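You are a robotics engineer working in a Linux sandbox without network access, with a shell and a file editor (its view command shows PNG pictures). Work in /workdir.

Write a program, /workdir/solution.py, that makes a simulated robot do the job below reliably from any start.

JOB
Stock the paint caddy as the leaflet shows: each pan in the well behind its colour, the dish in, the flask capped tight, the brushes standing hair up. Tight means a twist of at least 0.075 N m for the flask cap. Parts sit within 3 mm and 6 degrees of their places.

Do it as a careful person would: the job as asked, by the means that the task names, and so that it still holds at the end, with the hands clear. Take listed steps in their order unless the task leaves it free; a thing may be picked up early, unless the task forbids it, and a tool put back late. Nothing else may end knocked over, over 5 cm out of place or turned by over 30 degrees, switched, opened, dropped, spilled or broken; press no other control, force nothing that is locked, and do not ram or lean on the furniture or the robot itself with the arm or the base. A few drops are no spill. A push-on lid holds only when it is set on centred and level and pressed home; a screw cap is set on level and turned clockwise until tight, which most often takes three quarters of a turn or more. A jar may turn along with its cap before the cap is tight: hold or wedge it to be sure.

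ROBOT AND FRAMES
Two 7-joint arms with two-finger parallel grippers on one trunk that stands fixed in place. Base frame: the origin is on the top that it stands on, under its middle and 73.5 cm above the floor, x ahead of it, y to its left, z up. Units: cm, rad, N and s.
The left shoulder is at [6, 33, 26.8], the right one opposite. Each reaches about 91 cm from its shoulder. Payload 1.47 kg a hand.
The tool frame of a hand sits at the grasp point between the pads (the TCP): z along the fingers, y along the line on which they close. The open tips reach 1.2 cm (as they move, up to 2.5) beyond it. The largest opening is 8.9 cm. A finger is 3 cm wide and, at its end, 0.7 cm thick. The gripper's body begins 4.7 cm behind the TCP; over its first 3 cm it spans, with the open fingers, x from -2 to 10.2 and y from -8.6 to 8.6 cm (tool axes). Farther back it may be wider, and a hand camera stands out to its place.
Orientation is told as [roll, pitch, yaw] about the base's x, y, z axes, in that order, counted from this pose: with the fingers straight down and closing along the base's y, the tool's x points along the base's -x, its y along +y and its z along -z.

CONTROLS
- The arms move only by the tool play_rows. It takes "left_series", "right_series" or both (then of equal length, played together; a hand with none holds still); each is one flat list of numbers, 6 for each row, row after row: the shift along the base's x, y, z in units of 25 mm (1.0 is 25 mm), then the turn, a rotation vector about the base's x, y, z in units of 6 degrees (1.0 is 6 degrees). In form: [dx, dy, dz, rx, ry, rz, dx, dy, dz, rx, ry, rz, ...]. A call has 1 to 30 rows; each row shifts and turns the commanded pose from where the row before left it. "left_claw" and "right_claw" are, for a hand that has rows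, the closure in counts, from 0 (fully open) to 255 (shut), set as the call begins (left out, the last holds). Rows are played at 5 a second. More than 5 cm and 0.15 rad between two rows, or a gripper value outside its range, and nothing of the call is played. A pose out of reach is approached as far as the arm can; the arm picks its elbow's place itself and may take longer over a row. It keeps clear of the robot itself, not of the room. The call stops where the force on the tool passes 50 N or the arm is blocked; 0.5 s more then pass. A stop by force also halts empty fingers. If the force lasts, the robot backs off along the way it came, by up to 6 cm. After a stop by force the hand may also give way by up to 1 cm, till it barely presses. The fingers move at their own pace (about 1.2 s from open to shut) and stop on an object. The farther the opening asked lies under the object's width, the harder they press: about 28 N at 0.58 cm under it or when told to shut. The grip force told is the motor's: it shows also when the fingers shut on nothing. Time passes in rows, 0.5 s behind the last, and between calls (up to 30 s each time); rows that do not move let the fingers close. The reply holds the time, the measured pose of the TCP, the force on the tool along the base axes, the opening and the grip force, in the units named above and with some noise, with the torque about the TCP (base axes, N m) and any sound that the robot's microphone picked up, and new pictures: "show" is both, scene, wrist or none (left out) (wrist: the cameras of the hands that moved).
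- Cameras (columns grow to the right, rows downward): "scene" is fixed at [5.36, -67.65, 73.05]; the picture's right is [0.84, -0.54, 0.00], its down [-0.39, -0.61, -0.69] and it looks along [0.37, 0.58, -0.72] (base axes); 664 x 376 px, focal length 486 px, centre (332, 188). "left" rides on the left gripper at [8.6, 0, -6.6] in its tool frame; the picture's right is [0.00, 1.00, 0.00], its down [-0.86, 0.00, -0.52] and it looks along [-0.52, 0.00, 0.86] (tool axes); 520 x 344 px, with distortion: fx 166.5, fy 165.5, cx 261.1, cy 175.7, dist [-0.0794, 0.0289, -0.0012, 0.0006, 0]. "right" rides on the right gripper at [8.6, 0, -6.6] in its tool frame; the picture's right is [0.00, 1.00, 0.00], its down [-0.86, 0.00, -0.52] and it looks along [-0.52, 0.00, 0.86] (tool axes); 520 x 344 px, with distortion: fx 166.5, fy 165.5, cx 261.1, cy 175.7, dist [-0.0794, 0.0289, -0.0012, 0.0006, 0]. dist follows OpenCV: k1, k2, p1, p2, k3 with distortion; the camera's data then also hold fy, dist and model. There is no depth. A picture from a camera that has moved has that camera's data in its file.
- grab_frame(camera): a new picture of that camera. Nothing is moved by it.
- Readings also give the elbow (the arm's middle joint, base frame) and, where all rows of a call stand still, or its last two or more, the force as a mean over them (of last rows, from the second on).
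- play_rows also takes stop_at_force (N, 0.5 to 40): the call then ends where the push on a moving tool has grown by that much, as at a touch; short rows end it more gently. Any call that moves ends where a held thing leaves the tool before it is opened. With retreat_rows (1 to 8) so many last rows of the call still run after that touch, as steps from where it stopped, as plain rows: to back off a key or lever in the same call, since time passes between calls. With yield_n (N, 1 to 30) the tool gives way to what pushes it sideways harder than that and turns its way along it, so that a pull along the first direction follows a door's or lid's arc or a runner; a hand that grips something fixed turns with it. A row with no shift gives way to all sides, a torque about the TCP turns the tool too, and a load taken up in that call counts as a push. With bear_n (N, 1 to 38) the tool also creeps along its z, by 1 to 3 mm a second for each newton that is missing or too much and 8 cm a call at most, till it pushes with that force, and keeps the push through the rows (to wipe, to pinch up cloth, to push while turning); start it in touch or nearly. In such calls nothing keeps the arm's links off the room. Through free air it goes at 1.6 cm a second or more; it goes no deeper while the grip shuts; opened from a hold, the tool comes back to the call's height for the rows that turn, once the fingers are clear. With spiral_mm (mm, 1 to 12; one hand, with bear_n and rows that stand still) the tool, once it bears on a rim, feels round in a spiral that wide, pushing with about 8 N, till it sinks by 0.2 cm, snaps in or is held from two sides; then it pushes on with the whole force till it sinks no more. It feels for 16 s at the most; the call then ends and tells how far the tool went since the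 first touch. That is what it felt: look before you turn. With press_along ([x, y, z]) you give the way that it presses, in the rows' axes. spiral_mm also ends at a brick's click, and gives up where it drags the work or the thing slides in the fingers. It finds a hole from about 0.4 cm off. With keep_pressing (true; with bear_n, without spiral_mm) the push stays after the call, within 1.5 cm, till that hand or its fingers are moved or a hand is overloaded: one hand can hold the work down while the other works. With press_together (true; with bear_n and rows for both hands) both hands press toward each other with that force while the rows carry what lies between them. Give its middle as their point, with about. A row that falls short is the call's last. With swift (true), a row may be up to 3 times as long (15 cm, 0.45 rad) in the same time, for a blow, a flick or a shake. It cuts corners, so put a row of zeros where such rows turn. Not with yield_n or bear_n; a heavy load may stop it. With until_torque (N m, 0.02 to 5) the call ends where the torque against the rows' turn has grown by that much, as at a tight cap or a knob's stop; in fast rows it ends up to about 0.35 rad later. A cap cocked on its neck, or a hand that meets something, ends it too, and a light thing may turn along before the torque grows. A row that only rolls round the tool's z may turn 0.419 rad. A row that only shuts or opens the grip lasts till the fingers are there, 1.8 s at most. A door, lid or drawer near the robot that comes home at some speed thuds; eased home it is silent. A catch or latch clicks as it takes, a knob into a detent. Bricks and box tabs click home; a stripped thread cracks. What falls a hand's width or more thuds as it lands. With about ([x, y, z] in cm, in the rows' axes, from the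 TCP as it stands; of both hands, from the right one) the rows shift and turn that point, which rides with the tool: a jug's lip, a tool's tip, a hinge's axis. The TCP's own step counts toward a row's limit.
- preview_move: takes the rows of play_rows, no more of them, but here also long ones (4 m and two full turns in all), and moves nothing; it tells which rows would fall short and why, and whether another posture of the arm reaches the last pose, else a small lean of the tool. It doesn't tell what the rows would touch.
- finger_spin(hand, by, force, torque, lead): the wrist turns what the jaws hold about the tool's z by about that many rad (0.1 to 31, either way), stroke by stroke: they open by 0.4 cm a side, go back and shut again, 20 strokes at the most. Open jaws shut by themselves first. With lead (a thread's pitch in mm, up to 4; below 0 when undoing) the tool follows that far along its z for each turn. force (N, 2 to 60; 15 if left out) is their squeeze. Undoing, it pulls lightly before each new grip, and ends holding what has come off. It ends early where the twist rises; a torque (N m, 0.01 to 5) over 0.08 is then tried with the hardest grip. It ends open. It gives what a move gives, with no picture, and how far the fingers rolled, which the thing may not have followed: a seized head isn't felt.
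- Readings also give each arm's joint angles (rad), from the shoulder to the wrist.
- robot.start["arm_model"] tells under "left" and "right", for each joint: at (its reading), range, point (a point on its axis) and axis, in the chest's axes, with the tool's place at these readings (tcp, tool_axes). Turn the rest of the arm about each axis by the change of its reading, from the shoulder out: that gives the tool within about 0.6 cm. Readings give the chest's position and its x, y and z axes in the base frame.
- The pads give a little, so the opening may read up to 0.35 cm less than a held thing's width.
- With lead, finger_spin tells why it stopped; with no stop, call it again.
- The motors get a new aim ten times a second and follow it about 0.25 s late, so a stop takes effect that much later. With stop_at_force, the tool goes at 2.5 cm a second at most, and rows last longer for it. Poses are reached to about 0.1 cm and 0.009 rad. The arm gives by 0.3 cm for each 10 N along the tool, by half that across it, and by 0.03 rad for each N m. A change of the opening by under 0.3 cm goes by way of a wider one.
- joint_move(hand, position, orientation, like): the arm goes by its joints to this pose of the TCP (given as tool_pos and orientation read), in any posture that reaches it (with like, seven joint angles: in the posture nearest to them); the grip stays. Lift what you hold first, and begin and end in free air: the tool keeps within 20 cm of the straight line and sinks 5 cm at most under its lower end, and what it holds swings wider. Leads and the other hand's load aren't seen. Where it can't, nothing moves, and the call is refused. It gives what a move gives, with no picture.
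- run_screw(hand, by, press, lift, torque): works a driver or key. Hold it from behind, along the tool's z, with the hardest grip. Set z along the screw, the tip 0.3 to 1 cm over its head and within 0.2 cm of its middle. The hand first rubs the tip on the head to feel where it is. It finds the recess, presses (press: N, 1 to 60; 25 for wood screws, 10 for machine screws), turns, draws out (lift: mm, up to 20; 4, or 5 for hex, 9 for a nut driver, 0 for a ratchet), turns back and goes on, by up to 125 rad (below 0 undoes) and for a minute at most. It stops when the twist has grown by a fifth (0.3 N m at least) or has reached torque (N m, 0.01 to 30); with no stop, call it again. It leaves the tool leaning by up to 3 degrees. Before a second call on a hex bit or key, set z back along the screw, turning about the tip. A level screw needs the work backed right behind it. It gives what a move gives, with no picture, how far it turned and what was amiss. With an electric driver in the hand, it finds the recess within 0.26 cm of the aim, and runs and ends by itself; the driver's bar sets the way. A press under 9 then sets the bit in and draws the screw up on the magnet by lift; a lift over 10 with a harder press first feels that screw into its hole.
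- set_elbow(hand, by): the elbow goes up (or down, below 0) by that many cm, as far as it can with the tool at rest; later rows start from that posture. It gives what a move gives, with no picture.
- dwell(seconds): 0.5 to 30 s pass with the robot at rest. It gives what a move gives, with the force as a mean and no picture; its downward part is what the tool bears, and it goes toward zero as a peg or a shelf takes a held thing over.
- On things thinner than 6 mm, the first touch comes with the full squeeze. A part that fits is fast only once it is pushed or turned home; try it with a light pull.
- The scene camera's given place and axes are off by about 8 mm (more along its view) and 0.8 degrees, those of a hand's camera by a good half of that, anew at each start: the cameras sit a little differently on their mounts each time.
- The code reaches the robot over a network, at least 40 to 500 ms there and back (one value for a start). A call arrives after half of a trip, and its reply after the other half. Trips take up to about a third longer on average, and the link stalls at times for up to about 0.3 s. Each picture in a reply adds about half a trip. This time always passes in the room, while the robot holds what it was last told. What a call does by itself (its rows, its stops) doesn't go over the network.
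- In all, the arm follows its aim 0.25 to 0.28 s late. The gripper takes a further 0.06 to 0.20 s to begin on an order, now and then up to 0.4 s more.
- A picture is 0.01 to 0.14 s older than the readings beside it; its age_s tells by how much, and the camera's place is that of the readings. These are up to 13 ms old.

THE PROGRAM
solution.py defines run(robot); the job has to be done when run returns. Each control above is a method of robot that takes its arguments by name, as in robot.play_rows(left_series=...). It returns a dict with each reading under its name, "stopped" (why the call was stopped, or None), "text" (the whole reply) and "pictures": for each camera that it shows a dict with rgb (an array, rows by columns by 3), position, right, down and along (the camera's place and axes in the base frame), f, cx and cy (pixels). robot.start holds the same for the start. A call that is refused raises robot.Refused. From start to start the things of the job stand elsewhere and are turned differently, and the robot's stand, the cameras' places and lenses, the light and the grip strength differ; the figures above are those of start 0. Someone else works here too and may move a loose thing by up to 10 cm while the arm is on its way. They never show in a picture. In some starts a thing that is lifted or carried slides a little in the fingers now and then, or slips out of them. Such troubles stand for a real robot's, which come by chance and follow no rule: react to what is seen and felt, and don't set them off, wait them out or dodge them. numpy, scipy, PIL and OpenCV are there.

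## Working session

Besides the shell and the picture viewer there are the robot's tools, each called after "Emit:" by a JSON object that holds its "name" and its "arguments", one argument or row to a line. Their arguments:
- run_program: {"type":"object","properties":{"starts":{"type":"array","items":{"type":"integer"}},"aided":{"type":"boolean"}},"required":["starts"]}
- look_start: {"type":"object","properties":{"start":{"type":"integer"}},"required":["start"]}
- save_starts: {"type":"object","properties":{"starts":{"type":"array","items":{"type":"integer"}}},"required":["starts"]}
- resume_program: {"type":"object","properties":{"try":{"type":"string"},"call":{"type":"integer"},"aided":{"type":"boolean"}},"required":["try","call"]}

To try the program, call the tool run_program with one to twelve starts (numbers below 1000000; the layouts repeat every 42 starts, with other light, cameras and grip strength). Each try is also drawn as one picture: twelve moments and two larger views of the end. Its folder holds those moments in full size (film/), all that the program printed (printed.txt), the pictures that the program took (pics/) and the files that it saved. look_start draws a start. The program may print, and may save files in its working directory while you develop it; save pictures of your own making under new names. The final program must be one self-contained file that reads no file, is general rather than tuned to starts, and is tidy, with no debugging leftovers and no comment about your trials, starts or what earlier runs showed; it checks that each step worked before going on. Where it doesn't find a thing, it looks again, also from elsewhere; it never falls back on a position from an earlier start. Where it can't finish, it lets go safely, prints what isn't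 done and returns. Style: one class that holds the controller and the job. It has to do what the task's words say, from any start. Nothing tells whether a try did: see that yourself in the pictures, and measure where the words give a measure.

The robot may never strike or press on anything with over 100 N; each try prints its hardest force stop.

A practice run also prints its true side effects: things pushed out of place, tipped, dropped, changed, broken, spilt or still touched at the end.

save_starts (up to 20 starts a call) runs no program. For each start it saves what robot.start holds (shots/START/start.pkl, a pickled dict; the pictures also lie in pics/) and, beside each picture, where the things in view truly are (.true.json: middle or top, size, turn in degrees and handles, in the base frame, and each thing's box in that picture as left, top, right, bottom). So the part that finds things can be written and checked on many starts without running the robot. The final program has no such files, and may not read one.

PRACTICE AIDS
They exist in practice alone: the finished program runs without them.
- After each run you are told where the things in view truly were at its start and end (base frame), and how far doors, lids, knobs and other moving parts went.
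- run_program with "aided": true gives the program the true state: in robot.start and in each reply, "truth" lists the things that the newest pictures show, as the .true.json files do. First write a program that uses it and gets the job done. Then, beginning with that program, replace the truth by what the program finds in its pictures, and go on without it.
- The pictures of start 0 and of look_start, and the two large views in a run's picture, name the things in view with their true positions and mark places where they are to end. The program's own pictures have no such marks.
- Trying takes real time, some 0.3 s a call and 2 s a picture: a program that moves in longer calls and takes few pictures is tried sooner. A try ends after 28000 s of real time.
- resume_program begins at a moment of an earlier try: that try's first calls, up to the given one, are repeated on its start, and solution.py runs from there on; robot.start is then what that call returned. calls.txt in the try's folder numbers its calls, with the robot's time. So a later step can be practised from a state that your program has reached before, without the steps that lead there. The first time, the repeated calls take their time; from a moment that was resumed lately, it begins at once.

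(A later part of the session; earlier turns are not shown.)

```bash
cd /workdir; cat src/2*.py
```

```text
# ---------------------------------------------------------------- pictures

def project(view, points):
    """Pixel places of points; those behind the camera or far beside it land outside the picture."""
    local = (points - view.pose[:3, 3]) @ view.pose[:3, :3]
    depth = np.maximum(local[..., 2], 1e-3)
    x, y = np.clip(local[..., 0] / depth, -4, 4), np.clip(local[..., 1] / depth, -4, 4)
    k1, k2, p1, p2, k3 = view.dist
    square = x * x + y * y
    gain = 1 + square * (k1 + square * (k2 + square * k3))
    bent = np.stack([x * gain + 2 * p1 * x * y + p2 * (square + 2 * x * x),
                     y * gain + 2 * p2 * x * y + p1 * (square + 2 * y * y)], -1)
    return bent * view.focal + view.centre


def sample(image, pixels):
    """Interpolated values of an image at an array of pixel places; zero outside."""
    flat = np.clip(pixels.reshape(-1, 2), -9, 9999).astype(np.float32)
    padded = np.pad(flat, ((0, 1024 - len(flat) % 1024), (0, 0))).reshape(-1, 1024, 2)
    values = cv2.remap(image, padded, None, cv2.INTER_LINEAR)
    return values.reshape(-1, *image.shape[2:])[:len(flat)].reshape(pixels.shape[:-1] + image.shape[2:])


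def plane_patch(view, pose, half_x, half_y, step):
    """The picture laid flat on a patch of a frame's xy plane (rows along y), and where it is valid."""
    x, y = np.meshgrid(*(np.arange(-round(half / step), round(half / step) + 1) * step for half in (half_x, half_y)))
    pixels = project(view, apply(pose, np.dstack([x, y, 0 * x])))
    return sample(view.rgb, pixels), sample(view.free, pixels) > 0.9


def tint(rgb):
    """Hue and saturation of colours as two numbers that do not depend on brightness."""
    level = np.log(np.asarray(rgb, np.float32) + 12)
    return np.stack([level[..., 0] - level[..., 2], level[..., 1] - (level[..., 0] + level[..., 2]) / 2], -1)


def table_colour(view):
    """The table's colour in a view: the commonest greyish one in front of the robot."""
    patch, valid = plane_patch(view, frame((28, -5, 0)), 20, 32, 0.7)
    colours = patch[valid & (length(tint(patch) - tint(TABLE_RGB)) < 0.22)]
    return np.median(colours, 0) if len(colours) > 50 else TABLE_RGB


def colour_traits(rgb, table):
    """A colour's tint and brightness, counted from the table's."""
    return np.r_[tint(rgb) - tint(table), 0.6 * np.log((np.mean(rgb) + 12) / (np.mean(table) + 12))]


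def colour_gap(traits, rgb):
    """How far the traits that were seen are from those of a colour, which glare may have washed out."""
    return min(length(traits - colour_traits(np.add(rgb, glare), TABLE_RGB + glare / 2)) for glare in (-15, 0, 15, 35))


def make_view(picture, mount, opening):
    """A hand camera's picture with its corrected pose, its edge strengths and the hand masked out."""
    axes = Rotation.from_matrix(np.array([picture[key] for key in ("right", "down", "along")]).T).as_matrix()
    view = SimpleNamespace(told=frame(picture["position"], axes), rgb=picture["rgb"].astype(np.float32),
                           focal=np.array([picture["f"], picture.get("fy", picture["f"])]),
                           centre=np.array([picture["cx"], picture["cy"]]),
                           dist=np.array(picture.get("dist", np.zeros(5)), float))
    view.tool = view.told @ inverse(CAMERA_ON_TOOL)
    remount(view, mount)
    fine = cv2.resize(np.log(view.rgb + 25), None, fx=2, fy=2, interpolation=cv2.INTER_CUBIC)
    fine = cv2.GaussianBlur(fine, (0, 0), 0.8)
    across, down = (cv2.Sobel(fine, cv2.CV_32F, dx, 1 - dx, scale=0.25) for dx in (1, 0))
    view.edges = np.dstack([(a * b).mean(2) for a, b in ((across, across), (across, down), (down, down))])
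    view.free = np.zeros(view.rgb.shape[:2], np.float32)
    view.free[3:-3, 3:-3] = 1
    hand = hand_shape(round(opening, 1))
    view.screens = placed_hulls(hand, view.tool)[:-2]
    for piece in hand.piece_corners[:-2]:
        corners = cv2.convexHull(project(view, apply(view.tool, piece)).astype(np.float32))
        cv2.fillConvexPoly(view.free, np.round(corners).astype(np.int32), 0)
    view.table = table_colour(view)
    return view


def remount(view, mount):
    view.pose = view.told @ frame(mount[:3], spun(mount[3:]))


def edge_strength(view, pixels, normals):
    """Size of the colour gradient along the normals, and across them."""
    tensor = sample(view.edges, 2 * pixels + 0.5)
    nx, ny = normals[..., 0], normals[..., 1]
    square = tensor[..., 0] * nx * nx + 2 * tensor[..., 1] * nx * ny + tensor[..., 2] * ny * ny
    return np.sqrt(np.maximum(square, 0)), np.sqrt(np.maximum(tensor[..., 0] + tensor[..., 2] - square, 0))


def in_sight(view, points, screens=()):
    """Which of the points lie in the picture and behind neither the hand nor one of the screens."""
    pixels = project(view, points)
    shown = ((pixels > 3) & (pixels < np.subtract(view.free.shape[::-1], 4))).all(1)
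    for hull in (*view.screens, *screens):
        shown[shown] = ~hidden_by(hull, points[shown], view.pose[:3, 3])
    return shown


def visible_edges(view, shape, pose, screens=()):
    """Edge points of a shape that the view shows, and their normals in the picture."""
    eye = apply(inverse(pose), view.pose[:3, 3])
    front_a, front_b = (((eye - shape.points) * face).sum(1) > 0 for face in (shape.face_a, shape.face_b))
    index = np.flatnonzero(np.where(shape.soft, front_a ^ front_b, front_a | front_b))
    for number, hull in enumerate(shape.hulls):
        index = index[(shape.piece[index] == number) | ~hidden_by(hull, shape.points[index], eye)]
    index = index[in_sight(view, apply(pose, shape.points[index]), screens)]
    start, end = (project(view, apply(pose, shape.points[index] + by * shape.along[index])) for by in (0, 0.02))
    return shape.points[index], unit(end - start)[:, ::-1] * (1, -1)


def edge_match(view, pixels, normals):
    """Near 1 where the picture has a clean edge across the normal, near 0 where it has none."""
    along, across = edge_strength(view, pixels, normals)
    return (along - across) / (along + across + 0.035)


def shape_score(views, shape, pose, screens=()):
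    """How well a shape's edges lie on edges of the pictures."""
    matches = [np.zeros(4)]
    for view in views:
        points, normals = visible_edges(view, shape, pose, screens)
        matches.append(edge_match(view, project(view, apply(pose, points)), normals))
    return float(np.concatenate(matches).mean())


def scan_shape(views, shape, poses, shifts, screens=(), toll=0.0):
    """The best of all the poses, each tried at all the shifts; each cm away from the first pose costs the toll."""
    best = (-np.inf, poses[0])
    for pose in poses:
        total, count = np.zeros(len(shifts)), 8
        for view in views:
            points, normals = visible_edges(view, shape, pose, screens)
            total += edge_match(view, project(view, apply(pose, points) + shifts[:, None]), normals).sum(1)
            count += len(points)
        scores = total / count - toll * (length(shifts) + distance(shape, pose, poses[0]))
        if scores.max() > best[0]:
            best = (scores.max(), frame(shifts[scores.argmax()]) @ pose)
    return best[1]


def fit_shape(views, shape, pose_of, spreads, screens=()):
    """Slide a shape's edges onto those of the pictures.

    pose_of turns values into a pose; they start at zero and are believed to within their spreads.
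    Returns the values that fit best.
    """
    spreads = np.array(spreads, float)
    values = np.zeros(len(spreads))
    for reach in (2.0, 1.5, 1.0, 1.0):
        pose, offsets = pose_of(values), np.arange(-reach, reach + 0.01, 0.25)
        others = [pose_of(values + 1e-3 * change) for change in np.eye(len(values))]
        slopes, gaps, weights = [np.zeros((0, len(values)))], [np.zeros(0)], [np.zeros(0)]
        for view in views:
            points, normals = visible_edges(view, shape, pose, screens)
            pixels, rows = project(view, apply(pose, points)), np.arange(len(points))
            profile, _ = edge_strength(view, pixels[:, None] + offsets[:, None] * normals[:, None], normals[:, None])
            crest = (profile[:, 1:-1] >= profile[:, :-2]) & (profile[:, 1:-1] > profile[:, 2:])
            peak = (crest * profile[:, 1:-1] * np.exp(-(offsets[1:-1] / reach) ** 2)).argmax(1)
            before, top, after = (profile[rows, peak + i] for i in range(3))
            shift = np.clip(0.5 * (before - after) / np.minimum(before - 2 * top + after, -1e-9), -1, 1)
            gaps.append(offsets[peak + 1] + 0.25 * shift)
            weights.append(crest[rows, peak] * top ** 2 / (top ** 2 + 0.05 ** 2))
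            slopes.append(np.stack([((project(view, apply(other, points)) - pixels) * normals).sum(1) / 1e-3
                                    for other in others], 1))
        slope, gap, weight, step = np.vstack(slopes), np.concatenate(gaps), np.concatenate(weights), 0 * values
        for _ in range(5):
            trust = weight / (1 + ((gap - slope @ step) / (0.4 * reach)) ** 2)
            step = np.linalg.solve(slope.T * trust @ slope + np.diag(spreads ** -2),
                                   slope.T * trust @ gap - values / spreads ** 2)
        values = values + step
    return values



# ---------------------------------------------------------------- the caddy's marks

def paint_mark(image, x, y, kind, colour):
    """Draw one of the caddy's marks; x and y are the pixels' places counted from its middle."""
    if kind == "label":
        image[(abs(x) < 1.17) & (abs(y) < 0.67)] = (228, 224, 216)
        image[(abs(x / 0.97) ** 4 + abs(y / 0.47) ** 4) < 1] = PAINTS[colour]
    elif kind == "dot":
        image[np.hypot(x, y) < 0.5] = PAINTS[colour]
    else:
        image[np.hypot(x, y) < BRUSH_RADII[colour] + 0.05] = (65, 42, 20)


def find_marks(view, caddy, reach, screens=()):
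    """Numbers and pixel places of the caddy's marks found within reach of their places, and how many should show."""
    step, numbers, pixels, expected = 0.05, [], [], 0
    margin = round(reach / step)
    x, y = np.meshgrid(*[np.arange(-40, 41) * step] * 2)
    for number, (kind, colour, place) in enumerate(MARKS):
        spot, (wide, high) = caddy @ frame(place), (25, 15) if kind == "label" else (16, 16)
        rim = apply(spot, np.c_[outline(wide * step, high * step), np.zeros(4)])
        if not in_sight(view, rim, screens).all():
            continue
        drawing, expected = np.full((81, 81, 3), WOOD_RGB, np.float32), expected + 1
        paint_mark(drawing, x, y, kind, colour)
        blur = 0.8 * length(spot[:3, 3] - view.pose[:3, 3]) / view.focal[0] / step
        drawing = cv2.GaussianBlur(drawing, (0, 0), blur)[40 - high:41 + high, 40 - wide:41 + wide]
        patch, _ = plane_patch(view, spot, (wide + margin) * step, (high + margin) * step, step)
        match = cv2.matchTemplate(patch, drawing, cv2.TM_CCOEFF_NORMED)
        row, column = np.unravel_index(match.argmax(), match.shape)
        if match.max() > 0.78 and 0 < min(row, column) and max(row, column) < 2 * margin:
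            fine = [0.5 * (a - c) / min(a - 2 * b + c, -1e-9)
                    for a, b, c in (match[row, column - 1:column + 2], match[row - 1:row + 2, column])]
            pixel = project(view, apply(spot, np.r_[(np.add((column, row), fine) - margin) * step, 0]))
            seen = colour_traits(sample(view.rgb, pixel), view.table)
            rivals = {"label": PAINTS, "dot": HOLES, "hole": [colour]}[kind]
            if min(rivals, key=lambda rival: colour_gap(seen, PAINTS[rival])) == colour:
                numbers, pixels = [*numbers, number], [*pixels, pixel]
    return np.array(numbers, int), np.array(pixels).reshape(-1, 2), expected


def fit_caddy(views, caddy, reach, mount=None, screens=()):
    """Fit the caddy to its marks, and with it the camera's mount if one is given.

    Returns the caddy's pose, the mount, the number of marks that agree with them and the number that should show.
    """
    numbers, pixels, expected = zip(*(find_marks(view, caddy, reach, screens) for view in views))

    def misses(values):
        for view in views if mount is not None else ():
            remount(view, values[3:])
        places = apply(slid(caddy, values), MARK_PLACES)
        return np.vstack([project(view, places[found]) for view, found in zip(views, numbers)]) - np.vstack(pixels)

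    start = np.r_[np.zeros(3), [] if mount is None else mount]
    stiffness = np.array([0.1, 0.1, 8.0, 0.4, 0.4, 0.4, 20, 20, 20])[:len(start)]
    values = least_squares(lambda v: np.r_[misses(v).ravel(), v * stiffness], start, loss="soft_l1", f_scale=0.3).x
    agreeing = int((length(misses(values)) < 1.0).sum())
    return slid(caddy, values), None if mount is None else values[3:], agreeing, sum(expected)


def spot_caddy(views):
    """Rough pose of the caddy, from the colours of its top."""
    step, middle = 0.4, frame((30, -15, CADDY_TOP))
    colours, weights = 0, 0
    for view in views:
        patch, valid = plane_patch(view, middle, 30, 50, step)
        colours, weights = colours + (tint(patch) - tint(view.table)) * valid[..., None], weights + valid
    colours, valid = np.float32(colours / np.maximum(weights, 1)[..., None]), weights > 0
    x, y = np.meshgrid(*[np.arange(-44, 45) * step] * 2)
    best = (-np.inf, None)
    for yaw in np.radians(np.arange(0, 360, 4)):
        u, v = x * np.cos(yaw) + y * np.sin(yaw), y * np.cos(yaw) - x * np.sin(yaw)
        drawing = np.full((89, 89, 3), TABLE_RGB, np.float32)
        drawing[(abs(u) < 13.5) & (abs(v) < 7.5)] = WOOD_RGB
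        for kind, colour, place in MARKS:
            paint_mark(drawing, u - place[0], v - place[1], kind, colour)
        model = cv2.GaussianBlur(tint(drawing) - tint(TABLE_RGB), (0, 0), 0.8)
        model -= ((abs(u) < 15.5) & (abs(v) < 9.5) & ((abs(u) > 13.5) | (abs(v) > 7.5)))[..., None] * np.float32([0.2, 0])
        gain = sum(cv2.filter2D(colours[..., i].clip(-1.2, 1.2), -1, model[..., i], borderType=cv2.BORDER_CONSTANT)
                   for i in range(2))
        gain -= 0.3 * cv2.filter2D(np.float32(valid), -1, (model ** 2).sum(2), borderType=cv2.BORDER_CONSTANT)
        row, column = np.unravel_index(gain.argmax(), gain.shape)
        if gain.max() > best[0]:
            best = (gain.max(), frame((column * step, row * step - 65, 0), turn(yaw)))
    return best[1]
```

```bash
cd /workdir; cat src/3*.py
```

```text
# ---------------------------------------------------------------- searching the table

MAP_STEP, DIRECTIONS = 0.15, 12


def map_grid(middle=(31, -19), half_x=31, half_y=59):
    """Points of a map of the table, in rows along x."""
    x, y = np.meshgrid(np.arange(-half_x, half_x, MAP_STEP), np.arange(-half_y, half_y, MAP_STEP))
    return np.dstack([x + middle[0], y + middle[1], 0 * x])


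def edge_maps(views, grid):
    """For each of the directions, how well the views agree on an edge at each point of a level grid."""
    angles = np.arange(DIRECTIONS)[:, None, None] * np.pi / DIRECTIONS
    total, weights = np.zeros((DIRECTIONS, *grid.shape[:2]), np.float32), np.full(grid.shape[:2], 0.15, np.float32)
    for view in views:
        pixels = np.float32(project(view, grid))
        shown = sample(view.free, pixels) > 0.9
        per_y, per_x = (slope[shown] for slope in np.gradient(pixels, axis=(0, 1)))
        weight = np.minimum(abs(per_x[:, 0] * per_y[:, 1] - per_x[:, 1] * per_y[:, 0]), 1.5)
        weight *= unit(view.pose[:3, 3] - grid[shown])[:, 2] ** 2
        tangents = np.float32(np.cos(angles)) * per_x + np.float32(np.sin(angles)) * per_y
        normals = unit(tangents)[..., ::-1] * np.float32([1, -1])
        total[:, shown] += weight * edge_match(view, pixels[shown], normals)
        weights[shown] += weight
    return total / weights


def outline_peaks(maps, ring, yaws, allowed):
    """The cells at which an outline lies best on the edge maps, the best first, each with the outline's yaw."""
    flat, margin = solid(block(ring, 0, 0.1)), int(length(ring).max() / MAP_STEP) + 2
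    points, sides = (values[flat.points[:, 2] == 0, :2] for values in (flat.points, flat.along))
    padded, (rows, columns) = np.pad(maps, ((0, 0), (margin, margin), (margin, margin))), allowed.shape
    best, best_yaw = np.zeros((2, rows, columns), np.float32)
    for yaw in yaws:
        cells = np.round(points @ turn(yaw)[:2, :2].T / MAP_STEP).astype(int) + margin
        directions = np.round((heading(sides.T) + yaw) * DIRECTIONS / np.pi).astype(int) % DIRECTIONS
        score = sum(padded[k, i:i + rows, j:j + columns] for k, (j, i) in zip(directions, cells)) / len(points)
        best_yaw[score > best], best = yaw, np.maximum(best, score * allowed)
    peaks = np.argwhere((best == cv2.dilate(best, np.ones((13, 13)))) & (best > 0.12))
    return [(cell, float(best_yaw[cell])) for cell in sorted(map(tuple, peaks), key=lambda cell: -best[cell])]


def find_leaflets(views):
    """Poses of the leaflets that lean at the back, found by the step to white along their feet."""
    step, rises, weights = 0.25, 0, 0.5
    for view in views:
        patch, valid = plane_patch(view, frame((53, -10, 0)), 16, 70, step)
        level = np.log(np.maximum(patch.mean(2), view.table.mean()) + 10)
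        valid = valid[:, 4:] & valid[:, :-4] & (view.pose[0, 3] < 50)
        rises, weights = rises + (level[:, 4:] - level[:, :-4]).clip(-0.1, 0.35) * valid, weights + valid
    rise, leaflets = np.float32(rises / weights), []
    x, y = np.meshgrid(*[np.arange(-84, 85) * step] * 2)
    yaws = np.radians(np.arange(-24, 25, 1.5))
    lines = [np.float32(np.maximum(1 - abs(x * np.cos(yaw) + y * np.sin(yaw)) / step, 0) * (np.hypot(x, y) < 21))
             for yaw in yaws]
    scores = np.array([cv2.filter2D(rise, -1, line / line.sum(), borderType=cv2.BORDER_CONSTANT) for line in lines])
    scores[:, :, :28] = 0
    while scores.max() > 0.12:
        number, row, column = np.unravel_index(scores.argmax(), scores.shape)
        leaflets.append(frame((37.5 + column * step, row * step - 80, 0), turn(yaws[number])))
        scores[:, max(row - 150, 0):row + 150] = 0
    return leaflets


def nearest_views(views, point, count=4):
    """The views that show a point from nearest by."""
    shown = [view for view in views if sample(view.free, project(view, point)[None])[0] > 0.9]
    return sorted(shown, key=lambda view: length(view.pose[:3, 3] - point))[:count]


def colour_miss(views, thing, pose, screens=()):
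    """How far the colours at a pose are from the thing's own."""
    misses = []
    for points, colour, side in thing.patches:
        seen, points = [], apply(pose, points)
        for view in views:
            shown, facing = in_sight(view, points, screens), unit(view.pose[:3, 3] - points[0]) @ pose[:3, 2]
            if shown.mean() > 0.3 and (side == 0 or side * facing > 0.3):
                seen.append(colour_traits(np.median(sample(view.rgb, project(view, points[shown])), 0), view.table))
        if seen:
            misses.append(colour_gap(np.median(seen, 0), colour))
    return np.mean(misses) if misses else 9.0


def refine(views, thing, pose, screens=(), rise=1e-3, lean=1e-3):
    """A thing's pose fitted to the views; rise and lean tell how unsure its height and its tilt are."""
    def pose_of(values):
        return nudged(pose, thing.middle, values[:3], values[3:])

    return pose_of(fit_shape(views, thing.shape, pose_of, (0.5, 0.5, rise, lean, lean, 0.2), screens))


def fit_hold(view, thing, hold, anchor, sideways):
    """Where a thing now sits between the jaws: closing shifts it sideways, carrying lets it sink and pivot.

    One camera cannot tell how far the thing is along its line of sight, so that part of the fit is left out.
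    """
    closing, start = view.tool[:3, 1], view.tool @ hold
    ways = np.array([np.cross(closing, UP), -UP, unit(apply(start, anchor) - view.pose[:3, 3])])
    shifts = np.outer(np.arange(-24, 25) / 20, ways[0]) if sideways else np.outer(np.arange(-4, 20) / 20, ways[1])
    pivots = (0, *np.arange(-0.3, 0.31, 0.04)) if thing.kind == "brush" and not sideways else (0,)
    poses = [nudged(start, anchor, spin=pivot * closing) for pivot in pivots]
    start = scan_shape([view], thing.shape, poses, shifts, toll=0.15)

    def pose_of(values):
        return nudged(start, anchor, values[:3] @ ways, values[3] * closing)

    spreads = (0.3, 1e-3, 0.3, 0.01) if sideways else (0.02, 0.3, 0.3, 0.01)
    return inverse(view.tool) @ pose_of(fit_shape([view], thing.shape, pose_of, spreads) * (1, 1, 0, 1))


def fit_tilt(views, thing, pose, screens):
    """The pose of a thing that lies aslant, if that suits the views much better than the level pose."""
    shifts = 0.15 * np.array(list(itertools.product(range(-2, 3), range(-2, 3), range(-4, 5))))
    level_axes, aslant = [axis for axis in pose[:3, :3].T if abs(axis[2]) < 0.5], pose
    for axis in level_axes * 2:
        poses = [nudged(aslant, thing.middle, spin=angle * axis) for angle in (0, *np.linspace(-0.4, 0.4, 17))]
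        aslant = scan_shape(views, thing.shape, poses, shifts, screens, toll=0.02)
    aslant = refine(views, thing, aslant, screens, rise=0.3, lean=0.05)
    gain = shape_score(views, thing.shape, aslant, screens) - shape_score(views, thing.shape, pose, screens)
    return aslant if gain > 0.08 and aslant[2, 3] > -0.3 else pose


def rough_poses(views, thing, tilt, grid, allowed, count):
    """Poses at which the outline of a thing that is tipped over by tilt shows on a level grid, with their views."""
    body, on_side = thing.shape.piece_corners[0], tilt == ON_SIDE
    lying = grounded(thing.shape, frame(axes=turn(0, tilt)) @ frame(-(body.min(0) + body.max(0)) / 2))
    (ring, height), span, half = thing.shape.top, 2 * np.pi / thing.turns, np.ptp(body, axis=0) / 2
    if on_side:
        ring, height, span = outline(half[2], half[1]), lying[2, 3] + half[0] * (thing.turns < 12), np.pi
    yaws = np.arange(0, span, 0.25 / length(ring).max() if span > 1 else 1)
    for cell, yaw in outline_peaks(edge_maps(views, grid + height * UP), ring, yaws, allowed)[:count]:
        near = nearest_views(views, grid[cell])
        for flip in (0, np.pi)[:1 + on_side] if len(near) > 1 else ():
            pose = frame(grid[cell], turn(yaw + flip)) @ lying
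            slides = np.arange(-half[2] / 2, half[2] / 2, 0.15)[:, None] * pose[:3, 2]
            yield (scan_shape(near, thing.shape, [pose], slides) if on_side else pose), near


def identify(views, things, rests, screens, centre):
    """Which of the things, all of one shape, the views show: pairs of a thing and its pose.

    Each rest is a way to lie: a tilt, a grid, its allowed points and a toll for being unlikely.
    Far from the centre of the work a match has to be better.
    """
    sort, found = things[0], []
    for tilt, grid, allowed, toll in rests:
        for pose, near in rough_poses(views, sort, tilt, grid, allowed, 20 if sort.kind in ("pan", "brush") else 5):
            if min(colour_miss(near, thing, pose, screens) for thing in things) < 0.7:
                pose = refine(near, sort, pose, screens, rise=0.3 if tilt == ON_SIDE else 1e-3)
                remoteness = max(length(pose[:2, 3] - centre[:2]) - 40, 0)
                found.append((pose, near, toll + 0.01 * remoteness - shape_score(near, sort.shape, pose, screens)))
    middles = np.array([apply(pose, sort.middle)[:2] for pose, _, _ in found])
    costs, poses = np.zeros((len(things), len(found) + len(things))), {}
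    for (i, thing), (middle, (pose, near, cost)) in itertools.product(enumerate(things), zip(middles, found)):
        cell, cost = (i, np.argmax(length(middles - middle) < 1)), cost + 0.7 * colour_miss(near, thing, pose, screens)
        if cost < costs[cell]:
            costs[cell], poses[cell] = cost, pose
    return [(things[i], poses[i, j]) for i, j in zip(*linear_sum_assignment(costs)) if (i, j) in poses]


# ---------------------------------------------------------------- grasps

PITCHES = (0, 0.3, -0.3, 0.5, -0.5, 0.62, 0.75, 0.9, 1.07)
RELEASE_ROOM, STAND_OFF = 0.8, 3.5


def pitch_cost(pitch):
    return abs(pitch) + 1.5 * pitch ** 2


def closing_lines(thing):
    """The lines along which the jaws can close on a thing as it lies: direction, width, twist and cost.

    A twist is a turn of the jaws against the line, which they take out as they close.
    """
    axes = thing.pose[:3, :3]
    if len(thing.widths) == 2:
        oblong, twists = thing.widths[0] > thing.widths[1], (0, 0.3, -0.3, 0.6, -0.6, 0.9, -0.9)
        lines = [(side * axes[:, 1], thing.widths[0], twist, 8 * abs(twist))
                 for side in (1, -1) for twist in twists[:3]]
        lines += [(side * axes[:, 0], thing.widths[1], twist, oblong + 3 * abs(twist))
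                  for side in (1, -1) for twist in twists[:7 if oblong else 3]]
    elif abs(axes[2, 2]) > 0.99:
        lines = [(axes @ turn(yaw)[:, 1], thing.widths[0], 0, 0) for yaw in np.arange(12) * np.pi / 6]
    else:
        lines = [(side * unit(np.cross(UP, axes[:, 2])), thing.widths[0], 0, 0) for side in (1, -1)]
    return [(line, width, twist, cost + 4 * abs(line[2])) for line, width, twist, cost in lines if abs(line[2]) < 0.5]


def list_grasps(thing):
    """Ways to take hold of a thing as it lies. Upright, deep, centred and widely opened ones cost least."""
    grasps, offsets = [], (0, 0.5, -0.5, 1, -1, 1.5, -1.5)[:7 if thing.kind == "pan" else 3]
    for (line, width, twist, cost), (rank, anchor) in itertools.product(closing_lines(thing), enumerate(thing.anchors)):
        yaw = heading(line) - np.pi / 2 + twist
        squaring = np.cross(line, turn(yaw)[:, 1])
        squared = nudged(thing.pose, anchor, spin=unit(squaring) * np.arcsin(length(squaring)))
        point = apply(thing.pose, anchor)
        depths = [depth for depth in (0.95, 0.55, 0.25, 0, -0.3) if depth < point[2]]
        for pitch, depth, offset in itertools.product(PITCHES, depths, offsets):
            lead = np.clip(2.2 * pitch, -1.05, 1.05) + offset
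            stance = grasp_stance(point - depth * UP, pitch, yaw, width, lead)
            total = cost + 0.4 * rank + pitch_cost(pitch) + 1.5 * abs(offset) - 1.5 * depth + (depth < 0)
            grasps += [SimpleNamespace(cost=total + extra, stance=stance, squared=squared, anchor=anchor, width=width,
                                       opening=round(width + room + 2.8 * length(squaring), 1))
                       for room, extra in ((1.4, 0), (0.7, 0.4))]
    return grasps
```

```bash
cd /workdir; cat src/4*.py src/5*.py
```

```text
# ---------------------------------------------------------------- the controller and the job

class CaddyStocker:
    """The controller of both arms, and the job."""

    def __init__(self, robot):
        self.robot, self.readings = robot, robot.start
        chest = frame(robot.start["chest position"], np.transpose(robot.start["chest axes"]))
        self.arms = {hand: SimpleNamespace(
            chest=chest, base=apply(chest, model["point"][0])[:2], side=np.sign(model["axis"][0][2]),
            points=np.array(model["point"]), axes=unit(np.array(model["axis"])), angles=np.array(model["at"]),
            limits=np.array(model["range"]), tool=frame(model["tcp"], np.transpose(model["tool_axes"])),
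            mount=np.zeros(6), aim=self.tool(hand), settled=1, load=None, grasp=None, hold=None)
            for hand, model in robot.start["arm_model"].items()}
        self.things, self.caddy, self.leaflets = list_things(), None, []
        self.bare_places, self.failed_stances, self.strains, self.cap_is_tight = [], [], {}, False

    # ------------------------------------------------------------ moving

    def tool(self, hand):
        roll, pitch, yaw = self.readings[hand + "_orientation"]
        return frame(self.readings[hand + "_tool_pos"], turn(yaw, pitch, roll) @ FINGERS_DOWN)

    def opening(self, hand):
        return self.readings[hand + "_gripper_width"]

    def holds(self, hand, thing):
        """Whether the jaws stand about as far apart as the thing is wide, one way or another."""
        return max(min(thing.widths) - 0.45, min(thing.widths) / 3) < self.opening(hand) < length(thing.widths) + 0.25

    def stance(self, hand):
        return stance_of(self.arms[hand].aim)

    def polar(self, hand, stance):
        """A stance counted about the arm's base."""
        offset = stance[:2] - self.arms[hand].base
        return np.r_[length(offset), heading(offset), stance[2:4], (stance[4] - heading(offset)) % (2 * np.pi)]

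    def from_polar(self, hand, polar):
        radius, bearing, z, pitch, yaw = polar
        return np.r_[self.arms[hand].base + radius * turn(bearing)[:2, 0], z, pitch, bearing + yaw]

    def take_reply(self, hand, reply, aim=None):
        """Note the readings, the commanded pose and a load that has slipped; tells whether the hand is at its aim.

        The commanded pose starts anew at the tool after a call that was cut short.
        """
        self.readings, arm = reply, self.arms[hand]
        tool, whole = self.tool(hand), aim is not None and not reply["stopped"]
        if whole:
            shift, spin = (tool - aim)[:3, 3], spin_of(tool[:3, :3] @ aim[:3, :3].T)
            whole = length(shift) < 0.5 and length(spin) < 0.03
        arm.settled = min(arm.settled + 1, 5) if whole else 1
        arm.aim = nudged(aim, (0, 0, 0), shift / arm.settled, spin / arm.settled) if whole else tool
        if arm.load and not self.holds(hand, arm.load):
            arm.load.last_place, arm.load = (arm.load.last_place + tool[:3, 3]) / 2, None
            return False
        if arm.load:
            arm.load.last_place = apply(tool @ arm.hold, arm.load.middle)
        return whole

    def play(self, hand, stances, **options):
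        """One call with a row for each stance; tells whether the hand got to the last one."""
        poses = [self.arms[hand].aim] + [tool_frame(stance) for stance in stances]
        rows = [np.r_[(after - before)[:3, 3] / 2.5, np.degrees(spin_of(after[:3, :3] @ before[:3, :3].T)) / 6]
                for before, after in zip(poses, poses[1:])]
        reply = self.robot.play_rows(**{hand + "_series": np.ravel(rows).tolist()}, **options)
        return self.take_reply(hand, reply, None if "bear_n" in options else poses[-1])

    def move(self, hand, stances, step=3.0, **options):
        """Move straight through the stances; tells whether the hand got to the last one."""
        way = subdivide([self.stance(hand), *stances], step, 0.13)
        return all(self.play(hand, way[first:first + 24], **options) for first in range(0, len(way), 24))

    def grip(self, hand, opening):
        claw = int(np.clip(round((FULL_OPENING - opening) / OPENING_PER_COUNT), 0, 255))
        self.readings = self.robot.play_rows(**{hand + "_series": [0.0] * 12, hand + "_claw": claw})

    def fixtures(self):
        """Shapes and poses of the robot's columns, the leaflets and the caddy, which may be all but touched."""
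        return ([(COLUMN, frame((*arm.base, 0))) for arm in self.arms.values()] + [(POLE, frame((2, 0, 0)))]
                + [(LEAFLET, pose) for pose in self.leaflets]
                + ([] if self.caddy is None else [(CADDY, self.caddy @ frame(-0.2 * UP))]))

    def missing(self):
        """The things that are neither at a known place nor in a hand."""
        return [thing for thing in self.things
                if thing.pose is None and all(thing is not arm.load for arm in self.arms.values())]

    def obstacles(self, without=None):
        """Shapes and poses of all that is in the way; a brush that was lost from sight may stand in its hole."""
        known = [(thing.shape, thing.pose) for thing in self.things if thing.pose is not None and thing is not without]
        return self.fixtures() + known + [(thing.shape, self.seat(thing)) for thing in self.missing()
                                          if thing.kind == "brush" and thing.last_place is not None]

    def gap(self, shape, pose, without=None):
        """How much room a shape has at a pose."""
        corners = apply(pose, shape.corners)
        gap, low, high = corners[:, 2].min() + 0.2, corners.min(0) - 3, corners.max(0) + 3
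        for other, other_pose in self.obstacles(without):
            bounds = apply(other_pose, other.corners)
            if gap > 0 and (bounds.min(0) < high).all() and (low < bounds.max(0)).all():
                gap = min(gap, gap_between(shape, pose, other, other_pose))
        return gap

    def is_clear(self, hand, poses, room, opening=None):
        """Whether the hand and its load have that much room at all the poses."""
        arm = self.arms[hand]
        parts = [(hand_shape(round(opening or self.opening(hand), 1)), np.eye(4))]
        parts += [(arm.load.shape, arm.hold)] if arm.load else []
        return all(self.gap(shape, pose @ hold) > room for pose in poses for shape, hold in parts)

    def way_up(self, hand, stance, height):
        """The way from a stance up to a height and out to where the elbow can stand upright, and that posture."""
        top = raised(stance, max(height - stance[2], 0))
        polar = self.polar(hand, top)
        for radius in np.arange(max(polar[0], 24), max(polar[0], 40) + 1, 2):
            gate = self.from_polar(hand, np.r_[radius, polar[1:]])
            angles, play = upright_posture(self.arms[hand], gate)
            if play > 0.15:
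                return [top, gate], angles
        return [top], None

    def swing(self, hand, stance):
        """Go to a stance by the joints, with the elbow upright; tells whether the robot found a way."""
        try:
            reply = self.robot.joint_move(hand=hand, position=stance[:3].tolist(),
                                          orientation=[0.0, float(stance[3]), float(wrap(stance[4]))],
                                          like=upright_posture(self.arms[hand], stance)[0].tolist())
        except self.robot.Refused:
            return False
        self.arms[hand].settled = 5
        self.take_reply(hand, reply, tool_frame(stance))
        return True

    def travel(self, hand, target, opening=None):
        """Go up as far as need be, across and gently down to the target; tells whether the hand got there."""
        arm, load = self.arms[hand], self.arms[hand].load
        for height in TRANSIT_HEIGHTS[hand] + np.arange(0, 19, 3):
            leaving, _ = self.way_up(hand, self.stance(hand), height)
            arriving, angles = self.way_up(hand, target, height)
            if angles is None:
                return False
            legs = [stance for leg in (leaving, arriving) for stance in subdivide(leg, 2.0, 1.0)]
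            self.move(hand, leaving if self.is_clear(hand, map(tool_frame, legs), 0.2) else leaving[:1])
            if arm.load is not load:
                return False
            if opening is not None and abs(opening - self.opening(hand)) > 0.15:
                self.grip(hand, opening)
            now = np.array(self.readings[hand + "_joint angles"])
            arc = [arm_chain(arm, now + share * (angles - now))[0] for share in np.linspace(0.1, 0.9, 13)]
            if self.is_clear(hand, map(tool_frame, legs), 0.2) and self.is_clear(hand, arc, 1.5):
                break
        if not self.swing(hand, arriving[-1]):
            _, bearing, _, _, yaw = (self.polar(hand, self.stance(hand)) + self.polar(hand, target)) / 2
            self.move(hand, self.way_up(hand, self.stance(hand), 24)[0])
            if not (self.swing(hand, self.from_polar(hand, (36, bearing, 26, 0, yaw))) and arm.load is load
                    and self.swing(hand, self.way_up(hand, target, 24)[0][-1])):
                return False
        if arm.load is not load or self.readings["stopped"]:
            return False
        way = [self.stance(hand), np.r_[target[:2], self.stance(hand)[2], target[3:]], target]
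        return all(length((end - start)[:3]) < 0.2 or self.move(hand, [end], stop_at_force=10)
                   for start, end in zip(way, way[1:]))

    def park(self, hand):
        target = self.from_polar(hand, PARKS[hand])
        if length((self.stance(hand) - target)[:3]) > 2:
            self.travel(hand, target, FULL_OPENING)

    def make_way(self, hand):
        """Park the hand that is not this one."""
        self.park(HANDS[1 - HANDS.index(hand)])

    # ------------------------------------------------------------ seeing

    def look(self, hand):
        picture = self.robot.grab_frame(camera=hand)["pictures"][hand]
        return make_view(picture, self.arms[hand].mount, self.opening(hand))

    def look_from(self, hand, polars):
        """Views from these stances, or from higher up and nearer to the arm where there is no room."""
        self.make_way(hand)
        arm, views = self.arms[hand], []
        for radius, bearing, z, pitch, yaw in polars:
            for step in np.arange(0, 16, 2):
                stance = self.from_polar(hand, (max(radius - step, min(radius, 30)), bearing, z + step, pitch, yaw))
                if self.elbow_room(hand, stance) > 3 and self.is_clear(hand, [tool_frame(stance)], 2, FULL_OPENING):
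                    break
            self.travel(hand, stance, None if arm.load else FULL_OPENING)
            views.append(self.look(hand))
        return views

    def look_around(self, hand, point):
        """Views of a point from four sides, at two slants, from above whatever may stand there."""
        radius, bearing = self.polar(hand, np.r_[point[:3], 0, 0])[:2]
        lowest, polars = 0 if self.on_caddy(point) else TRANSIT_HEIGHTS[hand], []
        if any(thing.kind == "brush" and thing.done for thing in self.things):
            lowest = ABOVE_BRUSHES
        for outward, across, z, pitch, yaw in ROUND_VIEWS:
            reach = np.clip(radius + outward, 28, 52)
            polars.append((reach, bearing + across / reach, max(z, lowest), pitch, yaw))
        return self.look_from(hand, polars)

    def screens(self, without=None):
        """The hulls of the caddy and of the things, which may hide one another."""
        return placed_hulls(CADDY, self.caddy) + [
            hull for thing in self.things if thing.pose is not None and thing is not without
            for hull in placed_hulls(thing.shape, thing.pose)]

    def seat(self, thing):
        return self.caddy @ thing.seat

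    def on_caddy(self, points):
        return (abs(apply(inverse(self.caddy), points)[..., :2]) < CADDY.corners.max(0)[:2]).all(-1)

    def note(self, thing, pose):
        """Take down where a thing is, or with None that this is not known, and whether it is done."""
        thing.pose, thing.done = pose, False
        if pose is not None:
            thing.last_place = apply(pose, thing.middle)
            thing.done = misfit(thing, pose, self.seat(thing)) < 0.5 and (thing.kind != "cap" or self.cap_is_tight)

    def move_caddy(self, pose):
        """Take down a new pose of the caddy and of all that is on it."""
        riders = [thing for thing in self.things if thing.pose is not None and self.on_caddy(thing.last_place)]
        change, self.caddy = pose @ inverse(self.caddy), pose
        for thing in riders:
            self.note(thing, change @ thing.pose)

    def find_caddy(self, hand, calibrate=False):
        """Fit the caddy, and if asked the hand's camera, to the caddy's marks; returns the views, if they agree."""
        arm, place = self.arms[hand], self.caddy[:3, 3]
        for attempt in range(4):
            views = self.look_around(hand, place)
            for anew in (False, True):
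                caddy, mount = spot_caddy(views) if anew else self.caddy, np.zeros(6) if calibrate else None
                for reach in (1.3, 0.6, 0.3):
                    caddy, mount, agreeing, expected = fit_caddy(views, caddy, reach, mount)
                if agreeing >= max(24 if calibrate else 10, expected / 4):
                    self.move_caddy(caddy)
                    arm.mount = mount if calibrate else arm.mount
                    return views
            place = spot_caddy(views + (self.look_from(hand, SURVEYS[hand]) if attempt else []))[:3, 3]
        return []

    def track_caddy(self, views, load=()):
        """Follow the caddy by its marks; tells whether it is still about where it was."""
        screens = [*self.screens(), *load]
        caddy, _, agreeing, expected = fit_caddy(views, self.caddy, 0.5, screens=screens)
        if agreeing >= max(3, expected / 3):
            self.move_caddy(caddy)
            return True
        return expected < 12 and agreeing > 0 and shape_score(views, CADDY, self.caddy, screens[1:]) > 0.25

    def find_things(self, views, grid, anyhow):
        """Place those of the missing things that the views show over a grid, lying as usual or else anyhow."""
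        for _, group in itertools.groupby(self.missing(), lambda thing: id(thing.shape)):
            group, rests = list(group), []
            tilts, floors = (ways[:None if anyhow else 1] for ways in WAYS_TO_LIE[group[0].kind])
            for floor in floors:
                allowed = self.on_caddy(grid) == (floor >= WELL_FLOOR)
                for hull in (hull for shape, pose in self.obstacles() for hull in placed_hulls(shape, pose)):
                    allowed[allowed] = outside(hull, grid[allowed] + (floor + 0.5) * UP)
                toll = 0.17 + 0.08 * anyhow + 0.15 * (floor == WELL_FLOOR)
                rests += [(tilt, grid + floor * UP, allowed, toll + 0.05 * (tilt != tilts[0])) for tilt in tilts]
            for thing, pose in identify(views, group, rests, self.screens(), self.caddy[:3, 3]):
                near = nearest_views(views, apply(pose, thing.middle))
                self.note(thing, fit_tilt(near, thing, pose, self.screens()) if anyhow else pose)

    def survey(self):
        """Find the caddy, calibrate both cameras on it and find the rest; tells whether the caddy was found."""
        views = self.look_from("right", SURVEYS["right"])
        self.caddy = spot_caddy(views)
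        close = self.find_caddy("right", calibrate=True)
        if not close:
            return False
        for view in views:
            remount(view, self.arms["right"].mount)
        views += close
        self.leaflets = find_leaflets(views)
        close = self.find_caddy("left", calibrate=True)
        if close:
            views += close + self.look_from("left", SURVEYS["left"])
            self.leaflets = find_leaflets(views)
        self.find_things(views, map_grid(), anyhow=False)
        self.bare_places = [thing.last_place[:2] for thing in self.things
                            if thing.pose is not None and thing.kind != "brush"]
        return True

    def find_again(self, views, thing):
        """The thing's pose in views from close by, or None if it is not about where it should be."""
        screens, steps = self.screens(thing), np.arange(-0.6, 0.7, 0.1)
        shifts = np.array([(x, y, 0) for x in steps for y in steps])
        pose = refine(views, thing, scan_shape(views, thing.shape, [thing.pose], shifts, screens, toll=0.05), screens)
        shown = shape_score(views, thing.shape, pose, screens) > 0.2 and colour_miss(views, thing, pose, screens) < 0.5
        return pose if shown else None

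    def shows_seated(self, views, thing, seat):
        """Whether the views show a thing sitting in a seat, rather than the seat's bare rim. A brush may lean."""
        screens, least = self.screens(thing), 0.3
        if thing.kind in RIMS:
            rim = solid(block(RIMS[thing.kind], thing.sink, thing.sink + 0.03))
            least = max(least, shape_score(views, rim, seat, screens) - 0.05)
        if thing.kind == "brush":
            leans = itertools.product(np.linspace(-0.08, 0.08, 17), repeat=2)
            poses = [nudged(seat, UP, spin=(*lean, 0)) for lean in leans]
            pose = scan_shape(views, thing.shape, poses, np.zeros((1, 3)), screens)
        else:
            pose = refine(views, thing, seat, screens, rise=0.15, lean=0.05)
        return (shape_score(views, thing.shape, pose, screens) > least
                and colour_miss(views, thing, pose, screens) < 0.6
                and (thing.kind == "brush" or misfit(thing, pose, seat) < 0.4))

    def review(self, spot=None):
        """Look around a spot, or over the whole table, and take down anew where the caddy and the things there are."""
        hand = "right" if spot is not None and spot[1] < 5 else "left"
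        if spot is None:
            views = self.look_from("right", SURVEYS["right"]) + self.look_from("left", SURVEYS["left"])
        else:
            views = self.look_around(hand, spot)
        if not self.track_caddy(views):
            views += self.find_caddy(hand)
        for thing in self.things:
            close = spot is not None and thing.pose is not None and length((thing.last_place - spot)[:2]) < 14
            near = nearest_views(views, thing.last_place) if close else []
            if len(near) > 1 and not (thing.done and self.shows_seated(near, thing, thing.pose)):
                self.note(thing, None if thing.done else self.find_again(near, thing))
        for thing in self.missing():
            seats = [self.seat(other) for other in (thing, *self.things) if other.kind == thing.kind and not other.done]
            self.note(thing, next((seat for seat in seats if self.shows_seated(views, thing, seat)), None))
        self.find_things(views, map_grid() if spot is None else map_grid(spot, 17, 17), anyhow=True)

    def search(self, thing):
        """Look for a thing where it was last, on the caddy, over the whole table and round about, till it is found."""
        last = self.caddy[:3, 3] if thing.last_place is None else thing.last_place
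        round_about = [last + turn(yaw) @ (10, 10, 0) for yaw in np.arange(4) * np.pi / 2]
        for spot in (last, self.caddy[:3, 3], None, *round_about):
            if thing.pose is None:
                self.review(spot)
```

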